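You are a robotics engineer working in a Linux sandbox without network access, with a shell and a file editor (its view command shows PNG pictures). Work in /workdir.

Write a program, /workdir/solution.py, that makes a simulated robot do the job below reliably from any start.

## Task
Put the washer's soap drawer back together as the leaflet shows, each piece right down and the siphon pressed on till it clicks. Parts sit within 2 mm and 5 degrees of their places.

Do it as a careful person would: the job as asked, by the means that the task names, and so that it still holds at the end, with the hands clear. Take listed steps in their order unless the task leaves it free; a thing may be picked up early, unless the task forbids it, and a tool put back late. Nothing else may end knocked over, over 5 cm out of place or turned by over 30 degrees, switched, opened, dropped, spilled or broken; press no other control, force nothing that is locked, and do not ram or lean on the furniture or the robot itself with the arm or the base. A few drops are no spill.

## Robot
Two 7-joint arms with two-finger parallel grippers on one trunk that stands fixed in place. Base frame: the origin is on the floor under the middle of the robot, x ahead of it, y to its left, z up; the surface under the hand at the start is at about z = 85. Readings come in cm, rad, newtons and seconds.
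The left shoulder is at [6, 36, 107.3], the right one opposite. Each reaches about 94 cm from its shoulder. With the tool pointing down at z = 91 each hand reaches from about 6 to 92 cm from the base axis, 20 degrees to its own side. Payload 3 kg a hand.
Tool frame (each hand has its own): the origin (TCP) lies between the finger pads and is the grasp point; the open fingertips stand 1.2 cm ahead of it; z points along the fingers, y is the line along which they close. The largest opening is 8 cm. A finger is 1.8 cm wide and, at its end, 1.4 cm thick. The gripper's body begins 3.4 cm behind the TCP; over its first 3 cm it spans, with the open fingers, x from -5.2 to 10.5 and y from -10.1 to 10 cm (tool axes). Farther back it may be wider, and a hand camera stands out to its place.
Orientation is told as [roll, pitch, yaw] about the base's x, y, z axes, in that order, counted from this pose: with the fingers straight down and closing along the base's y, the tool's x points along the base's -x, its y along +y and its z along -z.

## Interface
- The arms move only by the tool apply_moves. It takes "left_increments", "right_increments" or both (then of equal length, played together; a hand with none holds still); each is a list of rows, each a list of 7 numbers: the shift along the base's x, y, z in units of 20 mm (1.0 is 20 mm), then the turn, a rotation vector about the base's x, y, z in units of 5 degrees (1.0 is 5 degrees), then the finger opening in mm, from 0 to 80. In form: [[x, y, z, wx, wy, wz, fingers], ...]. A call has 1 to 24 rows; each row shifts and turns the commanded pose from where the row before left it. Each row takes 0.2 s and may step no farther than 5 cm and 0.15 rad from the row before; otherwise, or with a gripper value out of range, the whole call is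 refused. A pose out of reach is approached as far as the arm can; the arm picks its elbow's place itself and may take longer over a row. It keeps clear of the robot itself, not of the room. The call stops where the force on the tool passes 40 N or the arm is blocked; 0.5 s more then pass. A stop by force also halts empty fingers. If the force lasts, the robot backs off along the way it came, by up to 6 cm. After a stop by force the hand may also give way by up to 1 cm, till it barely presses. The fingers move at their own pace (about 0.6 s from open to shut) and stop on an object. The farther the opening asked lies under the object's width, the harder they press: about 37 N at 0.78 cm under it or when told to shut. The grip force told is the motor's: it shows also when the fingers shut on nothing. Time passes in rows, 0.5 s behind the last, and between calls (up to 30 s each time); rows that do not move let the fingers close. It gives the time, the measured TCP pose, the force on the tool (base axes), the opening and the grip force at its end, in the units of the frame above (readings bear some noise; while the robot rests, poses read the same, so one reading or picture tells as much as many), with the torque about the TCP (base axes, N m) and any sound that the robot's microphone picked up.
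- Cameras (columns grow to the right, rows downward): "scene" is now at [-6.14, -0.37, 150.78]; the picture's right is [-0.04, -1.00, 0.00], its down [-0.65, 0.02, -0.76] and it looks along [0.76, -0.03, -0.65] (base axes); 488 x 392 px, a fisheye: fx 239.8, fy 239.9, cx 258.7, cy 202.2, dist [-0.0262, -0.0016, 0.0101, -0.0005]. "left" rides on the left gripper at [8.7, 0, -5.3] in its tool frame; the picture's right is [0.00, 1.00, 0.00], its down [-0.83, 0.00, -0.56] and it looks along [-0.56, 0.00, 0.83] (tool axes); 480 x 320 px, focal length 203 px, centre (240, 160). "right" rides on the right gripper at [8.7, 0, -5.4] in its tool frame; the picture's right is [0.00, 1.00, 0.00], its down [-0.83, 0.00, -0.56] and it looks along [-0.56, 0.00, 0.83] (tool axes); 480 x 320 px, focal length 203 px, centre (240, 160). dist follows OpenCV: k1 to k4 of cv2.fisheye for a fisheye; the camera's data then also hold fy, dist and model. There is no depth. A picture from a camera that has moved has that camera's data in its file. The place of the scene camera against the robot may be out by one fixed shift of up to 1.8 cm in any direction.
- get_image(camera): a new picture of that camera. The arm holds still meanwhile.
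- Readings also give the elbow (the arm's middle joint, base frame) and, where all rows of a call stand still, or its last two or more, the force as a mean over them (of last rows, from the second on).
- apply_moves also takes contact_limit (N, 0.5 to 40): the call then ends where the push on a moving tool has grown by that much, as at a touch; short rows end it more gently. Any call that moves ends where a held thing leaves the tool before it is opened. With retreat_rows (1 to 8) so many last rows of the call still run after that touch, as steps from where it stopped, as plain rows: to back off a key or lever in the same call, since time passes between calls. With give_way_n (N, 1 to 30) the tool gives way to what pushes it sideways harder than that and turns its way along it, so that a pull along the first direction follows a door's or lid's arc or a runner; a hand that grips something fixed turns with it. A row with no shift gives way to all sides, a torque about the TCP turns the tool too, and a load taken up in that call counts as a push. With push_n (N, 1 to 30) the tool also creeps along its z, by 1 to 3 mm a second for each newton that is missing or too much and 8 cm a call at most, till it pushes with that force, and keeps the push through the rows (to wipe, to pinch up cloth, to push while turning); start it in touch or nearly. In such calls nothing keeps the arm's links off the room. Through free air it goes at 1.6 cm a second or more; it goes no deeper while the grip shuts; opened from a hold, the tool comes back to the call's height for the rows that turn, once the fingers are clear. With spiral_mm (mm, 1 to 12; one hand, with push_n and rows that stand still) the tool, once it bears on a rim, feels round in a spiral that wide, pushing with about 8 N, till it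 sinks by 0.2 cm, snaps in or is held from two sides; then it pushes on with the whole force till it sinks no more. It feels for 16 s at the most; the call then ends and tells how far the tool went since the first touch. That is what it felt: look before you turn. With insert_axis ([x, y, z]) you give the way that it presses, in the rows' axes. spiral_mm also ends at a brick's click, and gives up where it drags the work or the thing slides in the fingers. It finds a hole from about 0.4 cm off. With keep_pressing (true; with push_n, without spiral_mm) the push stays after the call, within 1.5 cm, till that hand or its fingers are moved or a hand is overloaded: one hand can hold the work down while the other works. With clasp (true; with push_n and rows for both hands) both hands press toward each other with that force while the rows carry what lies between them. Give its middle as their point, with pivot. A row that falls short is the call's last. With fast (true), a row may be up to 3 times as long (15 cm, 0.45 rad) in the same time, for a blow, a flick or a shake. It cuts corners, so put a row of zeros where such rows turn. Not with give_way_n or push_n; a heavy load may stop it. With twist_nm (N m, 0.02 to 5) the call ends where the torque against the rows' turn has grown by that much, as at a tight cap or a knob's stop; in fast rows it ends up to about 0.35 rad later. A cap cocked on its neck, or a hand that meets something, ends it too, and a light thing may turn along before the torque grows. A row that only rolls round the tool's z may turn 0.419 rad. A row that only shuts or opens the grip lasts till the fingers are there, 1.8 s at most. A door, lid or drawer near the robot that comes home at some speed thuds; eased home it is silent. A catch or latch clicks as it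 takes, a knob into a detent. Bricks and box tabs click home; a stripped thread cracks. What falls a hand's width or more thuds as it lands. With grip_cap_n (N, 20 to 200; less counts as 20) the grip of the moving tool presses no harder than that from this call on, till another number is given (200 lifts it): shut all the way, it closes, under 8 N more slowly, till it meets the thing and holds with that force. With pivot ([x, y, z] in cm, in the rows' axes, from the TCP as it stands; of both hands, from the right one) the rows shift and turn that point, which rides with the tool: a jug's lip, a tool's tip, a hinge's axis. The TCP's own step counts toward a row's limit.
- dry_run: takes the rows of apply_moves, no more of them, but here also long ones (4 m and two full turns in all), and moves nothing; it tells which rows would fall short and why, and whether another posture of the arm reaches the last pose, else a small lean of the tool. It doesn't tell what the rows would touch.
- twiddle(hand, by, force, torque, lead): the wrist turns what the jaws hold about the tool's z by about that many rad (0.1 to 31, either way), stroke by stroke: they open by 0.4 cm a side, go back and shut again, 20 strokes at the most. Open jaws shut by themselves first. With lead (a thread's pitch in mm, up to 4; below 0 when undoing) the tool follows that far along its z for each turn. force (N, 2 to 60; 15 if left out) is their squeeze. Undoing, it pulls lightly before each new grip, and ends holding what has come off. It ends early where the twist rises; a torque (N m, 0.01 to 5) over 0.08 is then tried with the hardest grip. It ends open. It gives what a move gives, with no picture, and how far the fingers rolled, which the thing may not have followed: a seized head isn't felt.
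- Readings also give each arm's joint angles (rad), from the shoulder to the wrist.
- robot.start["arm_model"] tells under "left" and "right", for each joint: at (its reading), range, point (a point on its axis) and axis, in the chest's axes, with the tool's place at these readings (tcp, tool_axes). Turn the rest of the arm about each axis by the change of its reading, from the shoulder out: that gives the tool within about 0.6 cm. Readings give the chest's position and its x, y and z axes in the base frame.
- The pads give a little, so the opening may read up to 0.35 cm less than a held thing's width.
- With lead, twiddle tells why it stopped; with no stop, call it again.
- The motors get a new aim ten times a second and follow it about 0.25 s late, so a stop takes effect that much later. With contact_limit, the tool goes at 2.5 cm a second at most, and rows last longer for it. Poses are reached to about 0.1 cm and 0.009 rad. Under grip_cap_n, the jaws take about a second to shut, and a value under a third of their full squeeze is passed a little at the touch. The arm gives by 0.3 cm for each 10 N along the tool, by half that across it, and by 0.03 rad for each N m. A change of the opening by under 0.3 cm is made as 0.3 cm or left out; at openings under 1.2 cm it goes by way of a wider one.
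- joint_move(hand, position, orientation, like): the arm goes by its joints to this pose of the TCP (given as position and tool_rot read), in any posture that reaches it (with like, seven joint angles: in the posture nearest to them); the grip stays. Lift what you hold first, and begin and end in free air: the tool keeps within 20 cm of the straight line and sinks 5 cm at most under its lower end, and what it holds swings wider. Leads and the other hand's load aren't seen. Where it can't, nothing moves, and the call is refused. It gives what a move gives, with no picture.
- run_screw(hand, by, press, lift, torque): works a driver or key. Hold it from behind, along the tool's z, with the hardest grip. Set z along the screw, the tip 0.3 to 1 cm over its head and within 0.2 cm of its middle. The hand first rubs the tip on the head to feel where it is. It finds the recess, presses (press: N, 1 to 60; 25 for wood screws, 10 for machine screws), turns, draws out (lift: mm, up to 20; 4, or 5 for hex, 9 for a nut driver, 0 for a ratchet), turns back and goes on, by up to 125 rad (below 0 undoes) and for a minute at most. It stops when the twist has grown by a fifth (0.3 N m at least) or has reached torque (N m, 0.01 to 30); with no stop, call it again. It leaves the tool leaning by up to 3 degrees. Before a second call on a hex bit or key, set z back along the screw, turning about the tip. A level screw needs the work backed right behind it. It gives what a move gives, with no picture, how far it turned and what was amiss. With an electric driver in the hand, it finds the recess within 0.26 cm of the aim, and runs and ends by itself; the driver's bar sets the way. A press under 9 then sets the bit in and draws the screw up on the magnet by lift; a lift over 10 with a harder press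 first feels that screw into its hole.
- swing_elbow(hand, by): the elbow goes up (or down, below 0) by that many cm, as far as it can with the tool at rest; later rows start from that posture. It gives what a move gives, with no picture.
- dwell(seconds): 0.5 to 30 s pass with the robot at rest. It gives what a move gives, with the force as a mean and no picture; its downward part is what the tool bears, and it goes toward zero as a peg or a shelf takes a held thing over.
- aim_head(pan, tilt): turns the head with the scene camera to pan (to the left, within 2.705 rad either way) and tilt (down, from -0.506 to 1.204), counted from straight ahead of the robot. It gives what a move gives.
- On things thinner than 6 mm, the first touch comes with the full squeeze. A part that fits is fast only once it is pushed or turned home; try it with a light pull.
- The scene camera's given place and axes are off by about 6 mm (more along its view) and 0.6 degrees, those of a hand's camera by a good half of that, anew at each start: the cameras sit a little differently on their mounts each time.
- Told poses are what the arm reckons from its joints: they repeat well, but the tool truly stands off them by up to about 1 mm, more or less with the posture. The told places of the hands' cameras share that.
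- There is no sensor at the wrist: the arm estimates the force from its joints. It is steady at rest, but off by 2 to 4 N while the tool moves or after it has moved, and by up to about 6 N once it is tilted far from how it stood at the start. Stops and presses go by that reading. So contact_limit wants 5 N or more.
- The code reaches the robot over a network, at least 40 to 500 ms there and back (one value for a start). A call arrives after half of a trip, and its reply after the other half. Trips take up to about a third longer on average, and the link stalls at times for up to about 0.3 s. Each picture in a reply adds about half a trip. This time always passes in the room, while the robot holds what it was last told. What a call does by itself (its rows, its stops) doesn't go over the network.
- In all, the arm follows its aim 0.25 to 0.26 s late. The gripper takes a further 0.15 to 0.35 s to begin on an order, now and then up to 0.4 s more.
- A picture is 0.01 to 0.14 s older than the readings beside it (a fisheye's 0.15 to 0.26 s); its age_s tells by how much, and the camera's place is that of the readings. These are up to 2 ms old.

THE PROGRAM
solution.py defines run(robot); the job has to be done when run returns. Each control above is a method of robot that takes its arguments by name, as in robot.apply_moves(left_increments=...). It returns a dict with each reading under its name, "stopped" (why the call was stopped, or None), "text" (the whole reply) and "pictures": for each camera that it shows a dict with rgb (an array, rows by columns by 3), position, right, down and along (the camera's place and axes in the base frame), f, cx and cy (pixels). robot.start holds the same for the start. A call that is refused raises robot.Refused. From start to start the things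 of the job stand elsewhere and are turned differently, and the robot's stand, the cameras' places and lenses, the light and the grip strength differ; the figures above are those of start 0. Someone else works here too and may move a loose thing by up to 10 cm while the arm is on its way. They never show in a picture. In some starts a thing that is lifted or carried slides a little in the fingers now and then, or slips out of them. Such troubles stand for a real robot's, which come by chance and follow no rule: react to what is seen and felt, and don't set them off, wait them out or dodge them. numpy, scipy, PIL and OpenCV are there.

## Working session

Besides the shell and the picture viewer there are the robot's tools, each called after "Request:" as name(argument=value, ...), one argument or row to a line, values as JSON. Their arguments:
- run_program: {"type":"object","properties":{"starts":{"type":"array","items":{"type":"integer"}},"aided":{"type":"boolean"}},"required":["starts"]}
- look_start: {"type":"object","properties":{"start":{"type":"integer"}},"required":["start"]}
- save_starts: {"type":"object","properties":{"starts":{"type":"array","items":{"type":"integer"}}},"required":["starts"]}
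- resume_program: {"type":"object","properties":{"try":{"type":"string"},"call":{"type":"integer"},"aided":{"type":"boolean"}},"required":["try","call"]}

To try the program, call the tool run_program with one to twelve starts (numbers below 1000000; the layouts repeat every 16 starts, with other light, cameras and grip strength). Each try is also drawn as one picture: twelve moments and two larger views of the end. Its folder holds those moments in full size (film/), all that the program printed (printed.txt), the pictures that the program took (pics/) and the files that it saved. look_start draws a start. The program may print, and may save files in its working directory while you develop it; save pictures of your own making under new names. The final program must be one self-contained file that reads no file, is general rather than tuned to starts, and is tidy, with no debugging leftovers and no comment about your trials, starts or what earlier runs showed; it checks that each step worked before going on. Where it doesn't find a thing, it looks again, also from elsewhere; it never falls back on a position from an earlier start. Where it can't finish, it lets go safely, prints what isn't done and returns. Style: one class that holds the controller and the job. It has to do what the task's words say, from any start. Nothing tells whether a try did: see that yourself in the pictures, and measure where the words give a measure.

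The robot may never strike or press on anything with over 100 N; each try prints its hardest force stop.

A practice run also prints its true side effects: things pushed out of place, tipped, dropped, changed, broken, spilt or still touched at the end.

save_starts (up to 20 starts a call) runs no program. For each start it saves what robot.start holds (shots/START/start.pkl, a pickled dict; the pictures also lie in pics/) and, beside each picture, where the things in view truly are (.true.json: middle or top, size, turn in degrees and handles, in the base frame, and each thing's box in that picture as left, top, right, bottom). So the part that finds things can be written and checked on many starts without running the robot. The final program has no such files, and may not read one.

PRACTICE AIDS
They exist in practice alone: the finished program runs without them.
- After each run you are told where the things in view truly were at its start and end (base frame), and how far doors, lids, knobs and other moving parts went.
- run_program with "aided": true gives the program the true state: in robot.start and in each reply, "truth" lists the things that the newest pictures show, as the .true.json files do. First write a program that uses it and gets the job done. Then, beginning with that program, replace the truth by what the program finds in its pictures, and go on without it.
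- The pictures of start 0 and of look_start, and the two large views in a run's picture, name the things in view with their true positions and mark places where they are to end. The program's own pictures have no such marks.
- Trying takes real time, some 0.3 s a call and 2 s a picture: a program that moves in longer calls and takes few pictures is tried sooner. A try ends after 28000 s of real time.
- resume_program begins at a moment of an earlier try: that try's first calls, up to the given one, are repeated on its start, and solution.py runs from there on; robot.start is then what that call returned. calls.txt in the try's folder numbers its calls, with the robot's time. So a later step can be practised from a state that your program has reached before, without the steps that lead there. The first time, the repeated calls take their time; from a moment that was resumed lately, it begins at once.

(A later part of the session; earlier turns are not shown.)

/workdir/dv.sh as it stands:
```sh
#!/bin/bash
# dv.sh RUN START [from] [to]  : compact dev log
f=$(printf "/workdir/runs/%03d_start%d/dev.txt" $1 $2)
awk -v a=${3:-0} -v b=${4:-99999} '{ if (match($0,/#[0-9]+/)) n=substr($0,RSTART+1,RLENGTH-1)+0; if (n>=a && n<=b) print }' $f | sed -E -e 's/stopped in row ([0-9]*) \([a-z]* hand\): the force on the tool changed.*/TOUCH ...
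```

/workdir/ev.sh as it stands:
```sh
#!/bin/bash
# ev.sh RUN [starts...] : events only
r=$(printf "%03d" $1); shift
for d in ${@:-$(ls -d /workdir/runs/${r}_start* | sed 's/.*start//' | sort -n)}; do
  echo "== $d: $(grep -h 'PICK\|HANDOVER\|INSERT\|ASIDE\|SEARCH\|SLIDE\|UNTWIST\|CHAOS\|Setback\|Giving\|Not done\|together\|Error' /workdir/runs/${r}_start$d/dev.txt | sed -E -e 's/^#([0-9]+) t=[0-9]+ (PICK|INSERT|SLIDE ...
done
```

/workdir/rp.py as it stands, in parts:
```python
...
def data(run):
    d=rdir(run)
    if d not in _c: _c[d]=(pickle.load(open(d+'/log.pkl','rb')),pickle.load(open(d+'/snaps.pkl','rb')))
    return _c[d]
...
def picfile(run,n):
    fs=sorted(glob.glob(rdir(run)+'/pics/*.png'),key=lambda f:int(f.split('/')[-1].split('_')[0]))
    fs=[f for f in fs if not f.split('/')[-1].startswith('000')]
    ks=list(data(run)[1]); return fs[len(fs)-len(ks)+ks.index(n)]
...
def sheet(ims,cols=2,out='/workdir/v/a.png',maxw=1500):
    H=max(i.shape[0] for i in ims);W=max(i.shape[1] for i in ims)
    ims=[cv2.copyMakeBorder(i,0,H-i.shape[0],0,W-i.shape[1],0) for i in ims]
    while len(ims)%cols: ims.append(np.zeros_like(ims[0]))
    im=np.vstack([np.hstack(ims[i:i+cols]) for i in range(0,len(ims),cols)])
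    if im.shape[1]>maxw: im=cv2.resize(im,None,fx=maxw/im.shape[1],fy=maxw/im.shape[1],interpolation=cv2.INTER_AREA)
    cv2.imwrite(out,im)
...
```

```bash
cd /workdir && sed -n 331,800p src/d_job.py
```

```text
        ways = (self.pushing(name, *entry) for entry in sorted(slides, key=lambda entry: entry[1]))
        return min(islice(filter(None, ways), 3), key=lambda way: way.cost, default=None)

    def resting_places(self, hand, name, grasp):
        """Where the held piece can be laid on the free table, each with the opening to let it go."""
        thing, mat, pose = MODELS[name], self.places["mat"], self.places[name]
        rest = max((rest for rest, _ in thing.rests), key=lambda rest: rest[2, :3] @ pose[2, :3])
        settled = twist([0, 0, 0, *Rotation.align_vectors([Z], [pose[:3, :3] @ rest[2, :3]])[0].as_rotvec()]) @ pose
        obstacles, places = self.obstacles([name]), []
        for lying, y, yaw in product((settled, pose), (22, 8, -8), sorted(range(-180, 180, 30), key=abs)):
            foot = [*carry(lying, thing.middle)[:2], carry(lying, thing.corners)[:, 2].min()]
            place = mat @ shift(-20, y * SIDES[hand], -BOARD_HEIGHT) @ turn(z=yaw) @ shift(*np.negative(foot)) @ lying
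            if clearance(placed(place, thing.boxes), obstacles) > 4 and (lying is settled or not places):
                cost, opening = self.stance(hand, name, shift(z=0.3) @ place, grasp, obstacles)
                if cost < np.inf:
                    places.append((place, opening))
        return places

    # ------------------------------------------------------------------------ handling

    def shut_on(self, hand, name, grasp):
        """Shuts the fingers; returns the hold if their gap shows that they have the piece as intended.

        The jaws centre the piece, but leave it as it lay between them."""
        off = inverse(self.places[name] @ grasp.pose) @ self.tool(hand)
        room_to_swing, grasp = shift(z=0.4 * bool(grasp.becomes)), grasp.becomes or grasp
        made = grasp.pose @ twist((off[0, 3], 0, off[2, 3], 0, rotation_vector(off)[1], 0))
        self.set_fingers(hand, 0.0)
        self.play(hand, [room_to_swing @ self.aim[hand]] * 3)
        if not -min(0.45, 0.6 * grasp.width) < self.gap(hand) - grasp.width < 0.3:
            return None
        return Record(name=name, hand=hand, grasp=Record(**{**vars(grasp), "pose": made}), mishaps=0)

    def check_scene(self, name, view):
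        """Finds a piece exactly, from over it, and makes sure that nothing near it has been moved."""
        pose, agreement = self.best_fit(name, [self.places[name]], [view], (0.2, 0.2, 0.04, 0.01, 0.01, 0.03),
                                        reaches=(6, 4, 3, 2))
        moved = [other for other in ORDER if other not in (name, *self.done) and self.doubted.count(other) < 2
                 and np.linalg.norm(self.middle(other) - self.middle(name)) < 22 and self.missed(other, [view])]
        self.doubted += moved
        if agreement < FOUND:
            moved.append(name)
        for piece in moved:
            self.lose(piece)
        if moved:
            raise RuntimeError(f"not where it was: {', '.join(moved)}")
        self.places[name] = pose

    def pick(self, way):
        """Takes a piece up, after a last look from over it."""
        name, hand, grasp = way.name, way.hand, way.grasp
        self.failed.update([hand, (hand, id(grasp))])
        self.park(OTHER[hand])
        self.set_fingers(hand, max(way.opening, LOOKING_GAP))
        self.go(hand, backed_off(self.places[name] @ grasp.pose, HOVER))
        self.check_scene(name, self.take_view(hand))
        goal = self.places[name] @ grasp.pose
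        self.set_fingers(hand, way.opening)
        self.move(hand, backed_off(goal, HOVER - 1))
        if not self.feel(hand, backed_off(goal, 1.5), step=0.5):
            self.feel(hand, backed_off(goal, -0.3 * grasp.on_ground), step=0.3)
        if np.linalg.norm((self.tool(hand) - goal)[:3, 3]) < 0.5:
            if grasp.on_ground:  # fingertips that bear on the table would jam
                self.move(hand, shift(z=0.03) @ self.tool(hand))
            self.held = self.shut_on(hand, name, grasp)
        if not self.held:
            self.set_fingers(hand, way.opening)
            self.move(hand, backed_off(self.aim[hand], HOVER))
            self.lose(name)
            self.misses.append(name)
            raise RuntimeError(f"the fingers missed the {name}")
        self.failed.subtract([hand, (hand, id(grasp))])
        self.misses.clear()
        self.move(hand, shift(z=2.0) @ self.aim[hand], step=1.0)

    def slide(self, way):
        """Pushes or drags a piece a short way over the table. Where it ends has to be seen anew."""
        name, hand, touch, along = way.name, way.hand, way.touch, shift(*way.slide)
        over = shift(z=touch.rise) @ touch.pose
        self.failed[(name, *way.slide)] += 1
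        self.misses.clear()
        self.park(OTHER[hand])
        self.set_fingers(hand, touch.width)
        self.go(hand, along @ shift(z=HOVER) @ touch.pose)
        if not any(self.feel(hand, pose, step=0.5) for pose in (along @ over, over)):
            met = self.feel(hand, shift(z=-0.3 * (touch.on_ground or touch.pressed)) @ touch.pose, step=0.25, limit=6)
            if touch.on_ground:
                self.move(hand, shift(z=0.05) @ self.tool(hand) if met else touch.pose)
            if (self.tool(hand) - touch.pose)[2, 3] < 0.4:
                guard = {"push_n": 7} if touch.pressed else {"contact_limit": 7}
                self.play(hand, self.between(hand, self.aim[hand], along @ self.aim[hand], 0.4), **guard)
        self.places[name], self.reserve = along @ self.places[name], 1.0
        self.lose(name)
        self.move(hand, shift(*-0.2 * unit(way.slide)[:2], touch.rise) @ self.aim[hand], step=1.0)
        self.move(hand, along @ over, step=1.5)
        self.follow_board(hand)

    def let_go(self, opening):
        """Opens the fingers round the piece and draws the hand off upward."""
        hand, self.held = self.held.hand, None
        self.set_fingers(hand, opening)
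        self.move(hand, backed_off(self.aim[hand], 3.5), step=1.0)

    def lay_aside(self, endings=None):
        """Lays the held piece on the table; given its endings, so that it can be taken home from there."""
        name, hand, grasp = self.held.name, self.held.hand, self.held.grasp
        self.park(OTHER[hand])
        places = self.resting_places(hand, name, grasp)
        for place, opening in chain((entry for entry in places if endings and self.route(name, entry[0], endings)),
                                    places):
            if self.travel(hand, shift(z=2.0) @ place @ grasp.pose):
                self.feel(hand, shift(z=-1.0) @ place @ grasp.pose, step=0.25, limit=6)
                self.let_go(opening)
                self.lose(name)
                self.reserve = 1.0
                return
        raise RuntimeError(f"there is no place to lay the {name} down")

    def measure_hold(self, views, with_shell):
        """Finds how the piece sits between the fingers, and where the shell is, in the same views."""
        name, grasp, tool = self.held.name, self.held.grasp, self.tool(self.held.hand)
        wobble = 0.1 if name == "front" else 0.008 if grasp.width < 2 else 0.04  # its rounded rim lets it rock
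        firm, loose = (0.15, 0.08, 0.15, wobble, 0.006, wobble), (0.5, 0.08, 0.5, wobble, 0.12, wobble)
        pose, agreement = self.best_fit(name, [tool @ inverse(grasp.pose)], views, firm, tool)
        slides = product((0, -0.6, 0.6), (0, 0.9), (0, -12, 12, -30, 30)) if agreement < SURE else [(0, 0, 0)]
        slid, better = self.best_fit(name, [tool @ shift(x, 0, z) @ turn(y=lean) @ inverse(grasp.pose)
                                            for x, z, lean in slides], views, loose, tool)
        pose, agreement, play = (slid, better, loose) if better > agreement + 0.06 else (pose, agreement, firm)
        if agreement < FOUND:
            raise RuntimeError(f"the {name} is not to be made out between the fingers")
        self.places[name] = pose
        if with_shell:
            pose, = self.follow_shell(views, [self.guess(name, pose, play, tool)])
        self.places[name] = pose
        grasp.pose = inverse(pose) @ tool

    def watch(self, name, hand):
        """A picture of a piece at this hand, taken by the other hand from the side."""
        closing = self.tool(hand)[:3, 1]
        points = carry(self.places[name], MODELS[name].points[::5])
        self.set_fingers(OTHER[hand], WIDE_OPEN)
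        view = self.look(OTHER[hand], points, (19, 23, 28, 34),
                         lambda direction, distance: 20 * (0.4 + abs(direction @ closing)) / distance, room=2.5)
        return view or self.take_view(OTHER[hand])

    def hand_over(self, second, meeting):
        """Passes the held piece to the other hand, which takes it with the second grasp."""
        name, giver = self.held.name, self.held.hand
        taker = OTHER[giver]
        opening = min(second.width + 1.8, WIDE_OPEN)
        self.failed[taker, id(second)] += 1
        self.park(taker)
        self.go(giver, meeting @ self.held.grasp.pose)
        self.set_fingers(taker, max(opening, LOOKING_GAP))
        self.go(taker, self.places[name] @ second.pose @ shift(z=-HOVER))
        self.measure_hold([self.take_view(taker), self.take_view(giver)], with_shell=False)
        goal = self.places[name] @ second.pose
        if clearance(hand_boxes(goal, opening), hand_boxes(self.tool(giver), self.gap(giver))) < 0.2:
            self.failed[taker, id(second)] -= 1
            raise RuntimeError(f"the {name} has slid, and the hands would meet")
        self.set_fingers(taker, opening)
        self.move(taker, goal @ shift(z=1 - HOVER))
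        taken = None if self.feel(taker, goal, step=0.5) else self.shut_on(taker, name, second)
        leaver, width = (giver, self.held.grasp.width) if taken else (taker, second.width)
        self.held = taken or self.held
        self.set_fingers(leaver, min(width + 1.6, WIDE_OPEN))
        self.move(leaver, self.aim[leaver] @ shift(z=-HOVER), step=1.5)
        if not taken:
            raise RuntimeError(f"the {taker} hand missed the {name}")
        self.failed[taker, id(second)] -= 1
        self.park(giver)

    def press(self, hand):
        """Presses the held piece down, a little harder each time, till it clicks or bears the full push."""
        for _ in range(12):
            self.clicked |= self.state[f"{hand}_force"][2] > FULL_PUSH
            if not self.clicked:
                self.feel(hand, shift(z=-0.2) @ self.aim[hand], step=0.1, limit=15)
        return self.clicked

    def lower(self, hand, home, slack):
        """Lowers the hand to its pose at the seat. Where the piece catches, it taps round about that
        place till the piece goes in. Returns whether it is down."""
        for nudge in NUDGES:
            goal = shift(*self.places["shell"][:3, :2] @ nudge) @ home
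            self.move(hand, shift(z=(self.aim[hand] - home)[2, 3]) @ goal, step=1.0)
            if not self.feel(hand, shift(z=0.9) @ goal, step=0.3):
                self.feel(hand, shift(z=-0.6) @ goal, step=0.15, limit=10)
            if (self.tool(hand) - home)[2, 3] < slack:
                return True
            self.move(hand, shift(z=0.6) @ self.aim[hand], step=1.0)
        return False

    def insert(self, arrival, opening):
        """Lines the held piece up over its seat by both cameras, and brings it home."""
        name, hand, thing = self.held.name, self.held.hand, MODELS[self.held.name]

        def over_seat(height):
            return self.seat(name) @ shift(z=height) @ arrival @ self.held.grasp.pose

        self.park(OTHER[hand])
        self.go(hand, over_seat(thing.entry + 2.0))
        for look in range(4):
            side = self.take_view(OTHER[hand]) if look else self.watch(name, hand)
            self.measure_hold([self.take_view(hand), side], with_shell=True)
            change = inverse(self.tool(hand)) @ over_seat(thing.entry + (0.8 if look else 2.0))
            self.move(hand, over_seat(thing.entry + 0.8), step=1.0)
            if np.linalg.norm(change[:3, 3]) < 0.3 and np.linalg.norm(rotation_vector(change)) < 0.04:
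                break
        if name == "siphon":
            home = self.lower(hand, over_seat(0), slack=0.7) and self.press(hand) or self.clicked
        else:
            home = self.lower(hand, over_seat(0), slack=0.35)
        if not home:
            self.move(hand, over_seat(thing.entry + 2.0), step=1.0)
            raise RuntimeError(f"the {name} has not gone home")
        if name == "cover":  # it is drawn toward its fin and its lower edge, so that the far edges fall in
            draw = self.places["shell"][:3, :2] @ (0.2 * unit(arrival[:2, 2]) + (0, 0.15)) + 0.05 * Z
            self.move(hand, shift(*draw) @ self.aim[hand], step=0.1)
        self.places[name] = self.seat(name)
        self.let_go(opening)

    # ------------------------------------------------------------------------ the job

    def inspect(self, name):
        """Looks the drawer over, to see that this piece and the earlier ones sit in their places."""
        hand = min(SIDES, key=lambda hand: np.linalg.norm(self.tool(hand)[:3, 3] - self.middle("shell")))
        views = (self.look_round(hand, self.middle("shell"), 3, (22, 26))
                 or self.look_round(OTHER[hand], self.middle("shell"), 3, (22, 26, 32)))
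        if not views:
            raise RuntimeError("there is no place to look at the drawer from")
        self.follow_shell(views)
        self.done.append(name)
        self.places.update({piece: self.seat(piece) for piece in self.done})
        for piece in [piece for piece in self.done if piece != "siphon"]:  # that one has told by its click
            seat = self.seat(piece)
            agreement = self.best_fit(piece, [seat], views, (0.1, 0.1, 0.1, 0.01, 0.01, 0.01), reaches=(4, 3, 2))[1]
            perches = [seat @ shift(z=0.3) @ turn(x, y) for x, y in ((0, 0), (4, 0), (-4, 0), (0, 7), (0, -7))]
            pose, better = self.best_fit(piece, perches, views, (0.3, 0.3, 0.3, 0.08, 0.08, 0.05), reaches=(6, 4, 3, 2))
            if better > max(agreement + 0.12, FOUND) and self.mismatch(piece, pose, seat) > AMISS:
                self.places[piece] = pose
            elif self.missed(piece, views):
                self.lose(piece)
            else:
                continue
            self.done.remove(piece)
            raise RuntimeError(f"the {piece} does not sit in its place")
        self.reserve = 1.0
        self.failed.clear()

    def carry_on(self, name):
        """Does the next step with the piece in the hand."""
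        hand, grasp = self.held.hand, self.held.grasp
        if self.held.name != name or self.held.mishaps >= MISHAPS_PER_HOLD:
            return self.lay_aside()
        cost, arrival, opening = self.seating(hand, name, grasp)
        if cost < np.inf:
            return self.insert(arrival, opening)
        endings = self.endings(name)
        cost, second, meeting = self.handing(hand, name, grasp, endings)
        return self.hand_over(second, meeting) if cost < np.inf else self.lay_aside(endings)

    def advance(self, name):
        """Does the next step on a piece's way home."""
        for hand in SIDES:
            limit = WOUND_SHOULDER[bool(self.load(hand)) and not self.held.mishaps]
            if abs(self.state[f"{hand}_joint angles"][0]) > limit and self.failed[hand, "untwist"] < 2:
                return self.untwist(hand)
        if self.held:
            return self.carry_on(name)
        for piece in ORDER:
            if piece not in self.places:
                return self.search(piece)
        if self.clicked if name == "siphon" else self.mismatch(name, self.places[name], self.seat(name)) < AMISS:
            return self.inspect(name)
        if self.misses.count(name) >= MISSES_PER_PLACE and (way := self.sliding(name)):
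            return self.slide(way)
        endings = self.endings(name)
        way = self.route(name, self.places[name], endings)
        return self.pick(way) if way else self.make_room(name, endings)

    def make_room(self, name, endings):
        """Takes up or slides a piece that is in the way, or the piece itself, or at last one near it."""
        loose = [piece for piece in reversed(ORDER) if piece not in (name, *self.done)]
        blocking = [piece for piece in loose if self.route(name, self.places[name], endings, without=[piece])]
        near = [piece for piece in loose if np.linalg.norm(self.middle(piece) - self.middle(name)) < 16]
        for to_take, to_slide in ((blocking + [name], [name] + blocking), (near, near)):
            for piece in to_take:
                if ways := self.takings(piece, self.places[piece]):
                    return self.pick(ways[0])
            for piece in to_slide:
                if way := self.sliding(piece):
                    return self.slide(way)
        self.reserve /= 3
        self.lose(name)
        raise (RuntimeError if self.reserve > 0.1 else LookupError)(f"there is no way to take the {name}")

    def attempt(self, step, *arguments):
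        """Does a step; returns whether it went well, and tells the trouble if not."""
        try:
            step(*arguments)
            return True
        except (RuntimeError, self.robot.Refused) as trouble:
            print(f"Setback: {trouble}.")
            if self.held:
                self.held.mishaps += 1
            return False

    def assemble(self):
        steps = dict.fromkeys(ORDER, 0)
        while name := next((piece for piece in ORDER if piece not in self.done), None):
            steps[name] += 1
            if steps[name] > STEPS_PER_PIECE:
                raise LookupError(f"no way was found to fit the {name}")
            self.attempt(self.advance, name)

    def set_down(self):
        """Lowers the held piece till something bears it, and lets go."""
        hand = self.held.hand
        self.feel(hand, shift(z=TABLE_HEIGHT - self.aim[hand][2, 3]) @ self.aim[hand], limit=6)
        self.let_go(min(self.held.grasp.width + 1.2, WIDE_OPEN))

    def run(self):
        """Does the job, and in any case ends with empty hands, clear of the work."""
        try:
            if not any(self.attempt(self.survey, np.array([23, 28]) + farther) for farther in (0, 4, -3)):
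                raise LookupError("the drawer is not to be found")
            self.assemble()
        except LookupError as trouble:
            print(f"Giving up: {trouble}.")
        for release in (self.lay_aside, self.set_down):
            if self.held:
                self.attempt(release)
        for hand in SIDES if self.places else ():
            self.attempt(self.park, hand)
        missing = [name for name in ORDER if name not in self.done]
        print(f"Not done: {', '.join(missing)}." if missing else "The drawer is back together.")


def run(robot):
    DrawerJob(robot).run()
```

```bash
cd /workdir && cat src/c_move.py
```

```text
    # ------------------------------------------------------------------------ arms

    def tool(self, hand):
        pose = shift(*self.state[f"{hand}_position"])
        pose[:3, :3] = Rotation.from_euler("xyz", self.state[f"{hand}_tool_rot"]).as_matrix()
        return pose @ DOWN

    def gap(self, hand):
        return self.state[f"{hand}_finger_gap"]

    def load(self, hand):
        return self.held if self.held and self.held.hand == hand else None

    def easy_yaw(self, hand, pose):
        """The tool's yaw with the wrist's last joint in the middle of its range."""
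        return heading(pose[:3, 3] - self.shoulder[hand]) - 45 * SIDES[hand]

    def posture(self, hand, pose):
        """A tool pose as its position, its lean, and a yaw that does not pass the wrist's stop."""
        axis = np.cross(pose[:3, 2], Z)
        lean = unit(axis) * np.degrees(np.arctan2(np.linalg.norm(axis), -pose[2, 2]))
        yaw, easy = heading(-(turn(*-lean) @ pose)[:3, 0]), self.easy_yaw(hand, pose)
        return np.r_[pose[:3, 3], lean[:2], easy + wrapped(yaw - easy)]

    def wrist(self, hand, pose):
        flange = carry(pose, -20.7 * Z)
        inward = self.shoulder[hand] - flange
        return flange + 8.8 * unit(inward - (inward @ pose[:3, 2]) * pose[:3, 2])

    def strain(self, hand, pose, reserve=1.0):
        """How awkward a pose is for the arm; infinite if it is out of reach. Plans keep a reserve."""
        stretch = np.linalg.norm(self.wrist(hand, pose) - self.shoulder[hand])
        if not 22 + 3 * reserve < stretch < 71.4 - reserve or pose[2, 2] > 0.4 - 0.2 * reserve:
            return np.inf
        wound = abs(self.posture(hand, pose)[5] - self.easy_yaw(hand, pose))
        if wound > 178 - 16 * reserve:
            return np.inf
        return (1.5 * ramp(stretch, 66, 70.5) + ramp(stretch, 42, 30) + 2 * ramp(wound, 90, 165)
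                + 3 * (1 + pose[2, 2]))

    @staticmethod
    def body(pose, gap, load=None):
        """The boxes of a hand and of what it carries."""
        carried = [placed(pose @ inverse(load.grasp.pose), MODELS[load.name].boxes)] if load else []
        return joined([hand_boxes(pose, gap)] + carried)

    def forearm(self, hand, pose):
        wrist = self.wrist(hand, pose)
        back = unit(self.shoulder[hand] + 25 * Z - wrist)
        return axes(unit(np.cross(Z, back)), back, wrist + 13 * back)[None], np.array([[5.5, 5.5, 19]])

    def arm(self, hand, pose):
        """The boxes of a hand as it is now, and of its forearm, at a pose."""
        return joined([self.body(pose, self.gap(hand), self.load(hand)), self.forearm(hand, pose)])

    def ground(self):
        return placed(self.places["mat"], GROUND)

    def obstacles(self, without=()):
        return joined([self.beside_board(LEAFLET), self.beside_board(KEEP_OUT),
                       placed(self.places["mat"], HOLDERS), self.things(without)])

    def all_round(self, hand):
        """All that a moving hand has to keep clear of."""
        load, other = self.load(hand), OTHER[hand]
        return joined([self.obstacles([load.name] if load else []), self.ground(),
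                       self.arm(other, self.tool(other))])

    def height(self, pose, gap, load=None):
        """How high the lowest part of a hand or its load is over the mat."""
        frames, halves = self.body(pose, gap, load)
        return (frames[:, 2, 3] - (abs(frames[:, 2, :3]) * halves).sum(1)).min() - self.places["mat"][2, 3]

    def lifted(self, pose, gap, load=None, height=PASSING_HEIGHT):
        """The pose raised, if need be, to a height: as a rule one that passes over anything on the board."""
        return shift(z=max(height - self.height(pose, gap, load), 0)) @ pose

    def between(self, hand, start, end, step, eased=False):
        """Poses that lead from start to end, about step cm or 2 * step degrees apart."""
        start, end = self.posture(hand, start), self.posture(hand, end)
        change = end - start
        length = max(np.linalg.norm(change[:3]), (np.linalg.norm(change[3:5]) + abs(change[5])) / 1.7)
        count = int(length / step) + 1 + eased
        shares = np.arange(1, count + 1) / count
        if eased:
            shares = shares ** 2 * (3 - 2 * shares)
        return [shift(*six[:3]) @ turn(*six[3:5]) @ turn(z=six[5]) @ DOWN
                for six in start + shares[:, None] * change]

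    def rows(self, hand, poses):
        steps = zip([self.aim[hand]] + poses, poses)
        return {f"{hand}_increments": [
            [*((end - start)[:3, 3] / 2).tolist(),
             *(np.degrees(rotation_vector(end @ inverse(start))) / 5).tolist(), 10.0 * self.opening[hand]]
            for start, end in steps]}

    def play(self, hand, poses, **options):
        """Leads a hand through poses, and returns why it stopped early, if it did."""
        for first in range(0, len(poses), 24):
            part = poses[first:first + 24]
            self.state = self.robot.apply_moves(**self.rows(hand, part), **options)
            self.clicked |= bool(self.held) and self.held.name == "siphon" and "snap" in self.state["text"]
            stopped = self.state["stopped"] or ("out of reach" if "out of reach" in self.state["text"] else None)
            lag = inverse(part[-1]) @ self.tool(hand)
            share = 1.0 if stopped else 0.0 if "contact_limit" in options else 0.2
            self.aim[hand] = part[-1] @ twist(share * np.r_[lag[:3, 3], rotation_vector(lag)])
            self.check_hold()
            if stopped:
                return stopped
        return None

    def check_hold(self):
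        """Follows the piece in the hand, and notices when it has gone."""
        if self.held:
            name, hand, grasp = self.held.name, self.held.hand, self.held.grasp
            self.places[name] = self.tool(hand) @ inverse(grasp.pose)
            if self.gap(hand) < 0.4 * grasp.width or "left the tool" in self.state["text"]:
                self.held = None
                self.lose(name)
                raise RuntimeError(f"the {name} has slipped out of the fingers")

    def lose(self, name):
        self.last_seen[name] = carry(self.places.pop(name), MODELS[name].middle)

    def move(self, hand, goal, step=3.0):
        """A straight move through free air."""
        stopped = self.play(hand, self.between(hand, self.aim[hand], goal, step, eased=True))
        if stopped:
            raise RuntimeError(f"the {hand} hand was stopped: {stopped}")

    def feel(self, hand, goal, step=0.4, limit=8):
        """A slow straight move that ends at a touch; returns whether there was one."""
        return bool(self.play(hand, self.between(hand, self.aim[hand], goal, step), contact_limit=limit))

    def set_fingers(self, hand, opening):
        if opening != self.opening[hand]:
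            self.opening[hand] = opening
            self.play(hand, [self.aim[hand]] * 4)

    def in_reach(self, hand, poses):
        poses = poses[::-1][::len(poses) // 24 + 1][::-1]
        return "fall short" not in self.robot.dry_run(**self.rows(hand, poses))["text"]

    def detours(self, hand, goal):
        """The corners of ways to a goal, up, over and down: the shortest first, but a load is kept
        low, and from over the open shell, out of which it could hardly be picked."""
        start, gap, load, ways = self.aim[hand], self.gap(hand), self.load(hand), {}
        levels = [(height, 0) for height in CARRYING_HEIGHTS if load] + [(PASSING_HEIGHT, rise) for rise in (0, 4, 9)]
        for back, side, (height, rise) in product((0, 7, 10, 14, 22), (0, -7, 7) if load else (0,), levels):
            first, last = (self.lifted(pose, gap, load, height) for pose in (start, goal))
            beside, lane = shift(y=side) @ last, max(first[0, 3], last[0, 3]) - back
            drawn = [shift(min(lane - pose[0, 3], 0), 0, rise) @ pose for pose in (first, beside)]
            corners = [start]
            for corner in (first, *drawn, beside, last, goal):
                if not np.allclose(corner, corners[-1], atol=1e-3):
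                    corners.append(corner)
            cost = 0.0
            for leg in zip(corners, corners[1:]):
                track = spread(*(corner[:3, 3] for corner in leg), 1.0)[0]
                cost += 3 + len(track)
                if load:
                    cost += 0.12 * len(track) * sum(self.height(corner, gap, load) for corner in leg)
                    cost += 10 * (abs(carry(inverse(self.places["shell"]), track)[:, :2]) < (8, 13)).all(1).sum()
            ways[np.round(corners, 2).tobytes()] = cost, corners
        return [corners for _, corners in sorted(ways.values(), key=lambda way: way[0])]

    def paths(self, hand, goal):
        """Those ways to a goal that are within reach and clear of things, the roomy ones first."""
        others, narrow = self.all_round(hand), []
        ends = [(pose[:3, 3], clearance(self.arm(hand, pose), others)) for pose in (self.aim[hand], goal)]
        for corners in self.detours(hand, goal) if ends[1][1] > -0.1 else ():
            poses = [pose for leg in zip(corners, corners[1:]) for pose in self.between(hand, *leg, 2.5)]
            if any(self.strain(hand, pose, reserve=0) == np.inf for pose in poses):
                continue
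            shortfall = 0.0
            for pose in poses:
                wanted = min(2.0, *(0.8 * room + 0.15 * np.linalg.norm(pose[:3, 3] - end) for end, room in ends))
                room = clearance(self.arm(hand, pose), others)
                too_narrow = room < min(0.5, ends[0][1] - 0.35, ends[1][1] - 0.35)
                shortfall = np.inf if too_narrow else max(shortfall, wanted - room)
                if too_narrow:
                    break
            if shortfall == 0:
                yield corners[1:], poses
            elif shortfall < np.inf:
                narrow.append((shortfall, corners[1:], poses))
        yield from (entry[1:] for entry in sorted(narrow, key=lambda entry: entry[0]))

    def travel(self, hand, goal):
        """Takes a hand to a pose by a free path; returns whether there was one."""
        for corners, poses in islice(self.paths(hand, goal), 3):
            if not poses or self.in_reach(hand, poses):
                for corner in corners:
                    self.move(hand, corner, 2.2 if self.load(hand) else 3.0)
                return True
        return False

    def go(self, hand, goal):
        if not self.travel(hand, goal):
            raise RuntimeError(f"the {hand} hand has no free way")

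    def park(self, hand):
        """Takes an empty hand out of the way."""
        x, y, z = self.places["mat"][:3, 3]
        goal = shift(min(x - 20, 48), y + 42 * SIDES[hand], z + 20) @ DOWN
        if np.linalg.norm(self.posture(hand, goal) - self.posture(hand, self.aim[hand])) > 4:
            self.go(hand, goal)

    def untwist(self, hand):
        """Brings an arm whose shoulder has wound up back to its first posture, high over the free table."""
        x, y, z = self.places["mat"][:3, 3]
        goal = shift(min(x - 18, 52), y + 36 * SIDES[hand], z + 26) @ DOWN
        self.failed[hand, "untwist"] += 1
        if not self.load(OTHER[hand]) or np.linalg.norm((self.tool(OTHER[hand]) - goal)[:3, 3]) < 32:
            self.park(OTHER[hand])
        self.go(hand, goal)
        self.state = self.robot.joint_move(hand=hand, position=goal[:3, 3].tolist(), orientation=[0, 0, 0],
                                           like=self.robot.start[f"{hand}_joint angles"])
        self.aim[hand] = self.tool(hand)
        self.failed[hand, "untwist"] = 0
        self.check_hold()

    # ------------------------------------------------------------------------ looking

    def look(self, hand, points, distances, merit, room=3.0):
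        """Takes a picture of points from the free viewpoint that has the most merit, if there is one.

        merit: a function of the direction and the distance of a view."""
        target, other, options = np.mean(points, axis=0), OTHER[hand], []
        for yaw, lean, distance in product(range(0, 360, 30), (25, 10, -5, -20, -35), distances):
            upright = turn(z=yaw) @ turn(y=lean) @ DOWN
            camera = upright @ self.lens[hand]
            pose = shift(*target - distance * camera[:3, 2] - camera[:3, 3]) @ upright
            effort = np.linalg.norm(self.posture(hand, pose) - self.posture(hand, self.aim[hand]))
            cost = 0.15 * self.strain(hand, pose) + effort / 1000 - merit(camera[:3, 2], distance)
            if cost < np.inf:
                options.append((cost, pose))
        others, tried = self.all_round(hand), 0
        screens = joined([hand_boxes(self.tool(other), self.gap(other)), self.beside_board(LEAFLET)])
        for _, pose in sorted(options, key=lambda option: option[0]):
            eye = (pose @ self.lens[hand])[:3, 3]
            if (self.lifted(pose, self.gap(hand))[2, 3] - pose[2, 3] < 0.01
                    and in_the_way(screens, eye, np.array(points)).mean() < 0.35
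                    and clearance(self.arm(hand, pose), others) > room):
                if self.travel(hand, pose):
                    return self.take_view(hand)
                tried += 1
                if tried > 5:
                    break
        return None

    def look_round(self, hand, target, count, distances, room=3.0):
        """Pictures of a place from directions that differ as much as they can."""
        views = []

        def merit(direction, distance):
            apart = [np.linalg.norm(direction - view.told[:3, 2]) for view in views]
            return 2 * min(apart + [0.9]) - distance / 30 - 3 * ramp(direction[2], -0.7, -0.2)

        self.park(OTHER[hand])
        self.set_fingers(hand, WIDE_OPEN)
        while len(views) < count and (view := self.look(hand, [target], distances, merit, room)):
            views.append(view)
        return views
```

```bash
cd /workdir && W=1200 ./ev.sh 22; ./dv.sh 22 112 60 175
```

```text
== 110: 56Pgat-l 70Igat-l 101Pdiv-l 113Idiv-l 140Psip-r 155HO 179UNTWIST 182Isip-l 225Pcov-r 239Icov-r 268Pfro-l 283Ifro-l DONE 
== 112: 55Pgat-l 68Igat-l 98Pdiv-l 110Idiv-l (divider slip) 113SEARCH 128Pdiv-l 139Idiv-l (drawer's shell was not where it had been) 166ASIDE 175SEARCH (drawer's shell is not in sight) 220SEARCH (drawer's shell is not in sight) 263SEARCH (there is no way to take the divider) 349SEARCH (drawer's shell is not in sight) 363SEARCH (drawer's shell is not in sight) 377UNTWIST 380SEARCH (drawer's shell is not in sight) 395SEARCH (drawer's shell is not in sight) 410SEARCH (drawer's shell is not in sight) 425SEARCH (drawer's shell is not in sight) 440SEARCH (drawer's shell is not in sight) 455SEARCH (drawer's shell is not in sight) 470SEARCH (drawer's shell is not in sight) 485SEARCH (drawer's shell is not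 in sight) 500SEARCH (drawer's shell is not in sight) 515SEARCH (drawer's shell is not in sight) 530SEARCH (drawer's shell is not in sight) 545SEARCH (drawer's shell is not in sight) 560SEARCH (drawer's shell is not in sight) 575SEARCH (drawer's shell is not in sight) 590SEARCH (drawer's shell is not in sight) 605SEARCH (drawer's shell is not in sight) 620SEARCH (drawer's shell is not in sight) 635SEARCH (drawer's shell is not in sight) 650SEARCH (drawer's shell is not in sight) 665SEARCH (drawer'
== 73202: 58Pgat-l 71Igat-l 101Pdiv-l 113Idiv-l 140Psip-r 156HO 178Isip-l 216Pcov-r 231Icov-r 268Pfro-l 282Ifro-l DONE 
== 600010: 55Pgat-l 68Igat-l 98Pfro-l 110ASIDE 117SEARCH 133Pdiv-l 145Idiv-l 172Psip-r 188HO 210Isip-l 248Pcov-r 262Icov-r 291Pfro-l 305Ifro-l DONE 
== 777772: 56Pgat-l 71HO 94UNTWIST 97Igat-r 130Pfro-l 144ASIDE 152SEARCH 167Pdiv-l 179Idiv-l 207Psip-r 222HO 243UNTWIST 246Isip-l 289Pcov-r 303Icov-r (cover has not gone home) 370Icov-r 413Pfro-l 427Ifro-l DONE 
== 901232: 55Pgat-l 68Igat-l 99Pdiv-l 111Idiv-l 138Psip-r (siphon slip) 153SEARCH 169Psip-r 181HO 199Isip-l 236Pcov-r 251Icov-r (cover has not gone home) 315UNTWIST (cover slip) 319UNTWIST 322SEARCH 337Pcov-r 349Icov-r 394Pfro-l 408Ifro-l (front slip) 411SEARCH 427Pfro-l 438Ifro-l (front slip) 449SEARCH DONE 
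 #61 fit 1x1 0.82 gate y-90.3 t0.3 e [-0.1 0.06 -0.01] y-90.0 t0
 #61 fit 1x1 0.81 divider y-90.1 t0.3 e [-0.05 0.07 -0.05] y-90.0 t0
 #61 fit 1x1 0.92 front y134.8 t0.2 e [-0.06 0.1 -0.05] y135.0 t0
 #64 left [50.21, 11.51, 93.71] F[0.3, 0.9, 1.4] gap 1.91 
 #65 left [50.21, 11.58, 92.22] F[0.7, 1.1, 1.7] gap 1.91 
#68 t=131 INSERT gate left [53.08 -8.64 92.63 -0.01 -0.05 0.14] 1.5 t0
 #78 fit 1x2 0.76 gate y-90.0 t0.2 e [0.03 0.05 -0.03] y-90.0 t0
 #78 fit 1x2 0.78 gate y-90.0 t1.3 e [0.01 0.05 -0.01] y-90.0 t0
 hold [-0.1 0.1 0.03] [0.28 -0.14 0.05] | gate y-90.1 t0.3 e [-0.02 0.05 -0.05] y-90.0 t0
 shell y-89.8 t0.0 e [-0.07 0.09 0.02] y-90.0 t0 0.80
 #81 left [52.95, -8.73, 93.61] F[-0.7, 1.5, 0.7] gap 0.23 
 #82 left [53.0, -8.71, 92.62] F[0.7, 1.4, 1.9] gap 0.23 TOUCH r11
#82 LOWERED True calls 3 off [0.06 0. -0.07]
 #98 fit 1x3 0.79 gate y-89.8 t0.4 e [-0.08 0.09 0.09] y-90.0 t0
 #98 fit 5x3 0.80 gate y-89.7 t0.6 e [-0.09 0.09 0.1] y-90.0 t0
 #98 fit 1x3 0.78 gate y-89.7 t0.4 e [-0.08 0.09 0.09] y-90.0 t0
#98 t=182 PICK divider left cost 0.0 open 1.9 w 0.3 [58.76 11.56 92.15 -0.04 0.1 -0.09] in piece [0. 0. 6.1] [0. 0. -1.]
 #103 fit 1x1 0.74 divider y-90.2 t0.2 e [-0.05 0.06 -0.05] y-90.0 t0
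 #103 fit 1x1 0.82 front y134.9 t0.2 e [-0.09 0.07 -0.09] y135.0 t0
 #106 left [58.78, 11.62, 93.65] F[-0.2, 2.3, 0.3] gap 1.87 
 #107 left [58.77, 11.61, 92.12] F[-0.6, 1.0, 1.3] gap 1.87 
#110 t=207 INSERT divider left [58.38 -5.07 92.61 -0.01 -0.22 0.08] 1.5 t0
 #113 left [58.58, 5.1, 99.24] F[-0.7, 0.4, 1.6] gap 0.0 stopped in row 4 (left hand): the held thing left the tool; the commanded pose is now the mea
Setback: the divider has slipped out of the fingers.
#113 t=210 SEARCH divider
 #128 fit 1x4 0.84 shell y-89.9 t0.2 e [-0.06 0.04 -0.03] y-90.0 t0
 #128 fit 22x4 0.79 divider y-89.8 t32.5 e [-0.08 0.08 -0.] y-90.0 t33
 #128 fit 10x4 0.80 divider y-89.7 t32.4 e [-0.08 0.09 -0.01] y-90.0 t33
#128 t=238 PICK divider left cost 5.9 open 2.6 w 0.9743997534219379 [58.72 4.94 91.55 12.44 -0.1 0.23] in piece [0. 0.12 6.38] [0. -0.34 -0.94]
 #132 fit 1x1 0.76 divider y-89.4 t32.5 e [-0.09 0.09 -0.01] y-90.0 t33
 #132 fit 1x1 0.86 front y134.8 t0.1 e [-0.14 0.09 -0.06] y135.0 t0
 #135 left [58.71, 4.63, 93.02] F[0.1, 1.3, 1.2] gap 2.57 
 #136 left [58.77, 4.93, 91.64] F[-1.0, 1.1, 0.3] gap 2.57 
#139 t=267 INSERT divider left [58.43 -5.07 93.03 -0.01 0.1 0.08] 1.5 t0
 #148 fit 1x2 0.20 divider y-89.8 t0.6 e [-0.29 -0.25 -0.15] y-90.0 t3
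 #148 fit 30x2 0.51 divider y-90.0 t29.7 e [0.76 0.04 -0.3] y-90.0 t3
 #166 fit 1x4 0.32 shell y-85.9 t0.0 e [38.68 -28.7 -14.82] y-90.0 t2
 #166 fit 2x4 0.76 mat y-89.9 t0.1 e [0.05 0.03 0.03] y-90.0 t0
Setback: the drawer's shell was not where it had been.
#166 t=315 ASIDE divider
 #173 left [35.49, 17.88, 91.37] F[-0.1, 1.2, 1.7] gap 0.51 TOUCH r12
#175 t=333 SEARCH divider
```

```bash
cd /workdir && cat src/dev.py | head -120; ls runs/022_start112; ls runs/022_start112/pics | head -40 | tr '\n' ' '; python3 - <<'E'
from rp import *
log,snaps=data((22,112))
print(list(snaps)[:50])
for n in range(135,168):
    e=log[n]; r=e[2]
    print(n,e[0],r.get('left_position'),r.get('left_force'),r.get('left_finger_gap'),r.get('stopped'))
E
```

```text
# ======== DEV ONLY ========
import pickle, time, traceback
NAMES = {"liquid gate": "gate", "drawer divider": "divider", "softener siphon": "siphon", "softener cover": "cover",
         "drawer front": "front", "soap drawer shell": "shell", "drawer kit board": "mat"}
CENTRE = {"gate": (0, 0, 3.3), "divider": (0, 0, 3.3), "siphon": (0, 0, 3.4), "cover": (0, 0, 1.25),
          "front": (0, -0.35, 3.5), "shell": (0, 0, 2.5), "mat": (0, 0, 0.15)}
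RESUME = None
np.set_printoptions(precision=2, suppress=True, linewidth=200)


class Recorder:
    def __init__(self, robot):
        self.r, self.start, self.Refused = robot, robot.start, robot.Refused
        self.log, self.truth, self.n, self.snaps = [("start", {}, robot.start)], {}, 0, {}

    def __getattr__(self, name):
        def call(**k):
            o = getattr(self.r, name)(**k)
            self.n += 1
            self.log.append((name, k, o))
            for t in o.get("truth") or []:
                if t["name"] in NAMES:
                    self.truth[NAMES[t["name"]]] = dict(t, n=self.n)
            if name == "dry_run" and "short" in o["text"]:
                print("   dry:", o["text"][:160].replace("\n", " "))
            if name == "apply_moves":
                extra = [l for l in o["text"].split("\n") if l.split(":")[0].split("_")[0] not in
                         ("time", "left", "right", "chest position", "chest axes", "head pan, tilt") and "allow a turn" not in l and l.strip()]
                h = "left" if "left_increments" in k else "right"
                if extra or "contact_limit" in k:
                    print(f"   #{self.n} {h} {o[h + '_position']} F{o[h + '_force']} gap {o[h + '_finger_gap']}", " | ".join(extra)[:170])
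            return o
        return call


class Dev(DrawerJob):
    def versus(self, name, pose=None):
        pose = self.places.get(name) if pose is None else pose
        if pose is None:
            return f"{name}: unknown"
        c, t = carry(pose, CENTRE[name]), self.robot.truth.get(name)
        s = f"{name} {c} yaw {heading(-pose[:3, 1]):.1f} tilt {np.degrees(np.arccos(np.clip(pose[2, 2], -1, 1))):.1f}"
        if t:
            s += f" | err {c - t['centre']} yaw {t['yaw']} tilt {t['tilt']} age {self.robot.n - t['n']}"
        return s

    def take_view(self, camera):
        view = super().take_view(camera)
        view.n = self.robot.n
        state = {k: v for k, v in vars(self).items() if k not in ("robot", "state", "survey")}
        self.robot.snaps[view.n] = pickle.dumps((camera, state, dict(self.state, pictures=None), dict(self.robot.truth)))
        return view

    def best_fit(self, name, poses, views, *a, **k):
        pose, agreement = super().best_fit(name, poses, views, *a, **k)
        print(f"   #{self.robot.n} fit {len(poses)}x{len(views)} {agreement:.2f}", self.versus(name, pose) if pose is not None else name)
        return pose, agreement

    def calibrate(self, views):
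        super().calibrate(views)
        print("  mounts", {h: np.r_[e[:3], np.degrees(e[3:])] for h, e in self.mount_error.items()}, self.gain)
        for name in self.places:
            print("    ", self.versus(name), f"{self.agreement(name, self.places[name], views):.2f}")

    def measure_hold(self, views, with_shell):
        before = self.held.grasp.pose
        super().measure_hold(views, with_shell)
        d = inverse(self.held.grasp.pose) @ before
        print("   hold change", d[:3, 3], np.degrees(rotation_vector(d)), "|", self.versus(self.held.name))
        if with_shell:
            print("        ", self.versus("shell"), f"{self.agreement('shell', self.places['shell'], views):.2f}")

    def pick(self, way):
        print(f"#{self.robot.n} t={self.state['time']:.0f} PICK {way.name} {way.hand} cost {way.cost:.1f} open {way.opening:.1f} w {way.grasp.width}",
              self.posture(way.hand, self.places[way.name] @ way.grasp.pose), "in piece", way.grasp.pose[:3, 3], way.grasp.pose[:3, 2])
        super().pick(way)

    def hand_over(self, second, meeting):
        print(f"#{self.robot.n} t={self.state['time']:.0f} HANDOVER", self.posture(self.held.hand, meeting @ self.held.grasp.pose),
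              self.posture(OTHER[self.held.hand], meeting @ second.pose))
        super().hand_over(second, meeting)

    def insert(self, seat, opening):
        print(f"#{self.robot.n} t={self.state['time']:.0f} INSERT {self.held.name} {self.held.hand}", self.posture(self.held.hand, self.seat(self.held.name) @ seat @ self.held.grasp.pose), opening, f'tilt {np.degrees(np.arccos(min(seat[2,2],1))):.0f}')
        super().insert(seat, opening)

    def lower(self, hand, home, slack):
        n = self.robot.n
        r = super().lower(hand, home, slack)
        print(f"#{self.robot.n} LOWERED {r} calls {self.robot.n - n} off", (self.tool(hand) - home)[:3, 3])
        return r

    def lay_aside(self, *a, **k):
        print(f"#{self.robot.n} t={self.state['time']:.0f} ASIDE {self.held.name}")
        super().lay_aside(*a, **k)

    def slide(self, way):
        print(f"#{self.robot.n} t={self.state['time']:.0f} SLIDE {way.name} {way.hand} {way.slide} pressed {way.touch.pressed} open {way.touch.width}",
              self.posture(way.hand, way.touch.pose))
        super().slide(way)

    def untwist(self, hand):
        print(f"#{self.robot.n} t={self.state['time']:.0f} UNTWIST {hand}", np.degrees(self.state[f"{hand}_joint angles"]))
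        super().untwist(hand)
        print("   now", np.degrees(self.state[f"{hand}_joint angles"]), self.state["text"][-200:].replace("\n", " "))

    def move(self, hand, goal, step=3.0):
        poses = self.between(hand, self.aim[hand], goal, step, eased=True)
        length = np.linalg.norm((goal - self.aim[hand])[:3, 3])
        if not hasattr(self, "dice"):
            self.dice, self.drops = np.random.default_rng(int(abs(self.robot.start["head pan, tilt"][0]) * 1e4)), []
        if (self.load(hand) and self.drops.count(self.held.name) < 1 and len(self.drops) < 3
                and self.dice.random() < CHAOS * length / 40):
            self.drops.append(self.held.name)
            self.play(hand, poses[:self.dice.integers(1, len(poses) + 1)])
            print(f"#{self.robot.n} t={self.state['time']:.0f} CHAOS drop {self.held.name} at", carry(inverse(self.places["mat"]), self.middle(self.held.name)))
            self.set_fingers(hand, min(self.held.grasp.width + 1.2, 8))
            self.play(hand, [self.aim[hand]] * 3)
calls.txt
dev.txt
film
film.png
log.pkl
pics
printed.txt
snaps.pkl
solution.py
000_left.json 000_left.png 000_right.json 000_right.png 000_scene.json 000_scene.png 008_scene.json 008_scene.png 013_right.json 013_right.png 019_left.json 019_left.png 023_left.json 023_left.png 028_left.json 028_left.png 031_left.json 031_left.png 036_left.json 036_left.png 040_left.json 040_left.png 046_right.json 046_right.png 050_right.json 050_right.png 053_right.json 053_right.png 057_right.json 057_right.png 062_right.json 062_right.png 066_right.json 066_right.png 074_left.json 074_left.png 094_right.json 094_right.png 095_left.json 095_left.png [7, 12, 17, 20, 24, 27, 31, 34, 39, 42, 45, 48, 52, 55, 61, 77, 78, 91, 94, 98, 103, 117, 120, 123, 128, 132, 147,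 148, 155, 158, 162, 166, 180, 184, 187, 191, 194, 198, 201, 204, 207, 211, 216, 220, 223, 227, 230, 234, 237, 241]
135 apply_moves [58.71, 4.63, 93.02] [0.1, 1.3, 1.2] 2.57 None
136 apply_moves [58.77, 4.93, 91.64] [-1.0, 1.1, 0.3] 2.57 None
137 apply_moves [58.78, 4.82, 92.22] [-1.4, 1.4, 11.8] 0.59 None
138 apply_moves [58.78, 4.85, 92.26] [0.2, 1.2, 4.3] 0.59 None
139 apply_moves [58.69, 4.9, 94.04] [0.3, 2.3, 0.7] 0.51 None
140 dry_run None None None None
141 apply_moves [58.7, 4.94, 99.43] [0.1, 0.9, -1.4] 0.51 None
142 apply_moves [58.45, -5.01, 99.6] [0.8, 0.1, -0.7] 0.51 None
143 apply_moves [58.43, -5.12, 99.52] [0.7, 0.2, -0.7] 0.51 None
144 dry_run None None None None
145 apply_moves [58.43, -5.11, 99.54] [1.2, 1.0, -1.2] 0.51 None
146 apply_moves [58.43, -5.09, 99.52] [1.3, 1.5, -1.2] 0.51 None
147 get_image None None None None
148 get_image None None None None
149 dry_run None None None None
150 apply_moves [58.43, -5.11, 99.57] [1.1, 1.2, -1.1] 0.51 None
151 apply_moves [44.44, -5.09, 99.54] [-0.3, 1.3, -1.1] 0.51 None
152 apply_moves [35.43, 37.97, 106.03] [0.6, 0.9, -1.2] 0.51 None
153 dry_run None None None None
154 apply_moves [35.43, 37.97, 106.03] [0.8, 0.6, -0.8] 0.51 None
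155 get_image None None None None
156 dry_run None None None None
157 apply_moves [35.44, 37.96, 106.03] [1.2, 1.0, -0.7] 0.51 None
158 get_image None None None None
159 dry_run None None None None
160 apply_moves [35.45, 37.95, 106.03] [0.1, 2.1, -1.1] 0.51 None
161 apply_moves [35.44, 37.96, 106.03] [-0.1, 2.0, -1.5] 0.51 None
162 get_image None None None None
163 dry_run None None None None
164 apply_moves [35.43, 37.94, 106.04] [-0.3, 0.9, -1.2] 0.51 None
165 apply_moves [35.43, 37.95, 106.03] [-0.3, 2.5, -1.3] 0.51 None
166 get_image None None None None
167 dry_run None None None None
```

```bash
cd /workdir && ls runs/022_start112/pics | grep png | tr '\n' ' ' | cut -c1-900; python3 - <<'E'
from rp import *
run=(22,112)
ims=[]
for n in (128,132,147,148,155,158):
    im=cv2.imread(picfile(run,n)); cv2.putText(im,str(n),(4,14),0,.5,(0,255,255),1); ims.append(im)
sheet(ims,3)
E
```

```text
000_left.png 000_right.png 000_scene.png 008_scene.png 013_right.png 019_left.png 023_left.png 028_left.png 031_left.png 036_left.png 040_left.png 046_right.png 050_right.png 053_right.png 057_right.png 062_right.png 066_right.png 074_left.png 094_right.png 095_left.png 110_left.png 114_left.png 118_left.png 125_left.png 140_left.png 144_left.png 147_left.png 153_left.png 158_left.png 174_right.png 176_left.png 183_right.png 187_right.png 191_right.png 196_right.png 211_left.png 216_left.png 219_left.png 223_left.png 227_left.png 231_left.png 234_left.png 237_left.png 241_left.png 245_left.png 251_left.png 255_left.png 258_left.png 262_left.png 266_left.png 270_left.png 273_left.png 278_left.png 281_left.png 284_left.png 287_left.png 292_left.png 297_left.png 301_left.png 305_left.png 309_left.png 312_left.png 316_left.png 320_left.png 324_left.png 327_left.png 330_left.png 333_left.png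 
```

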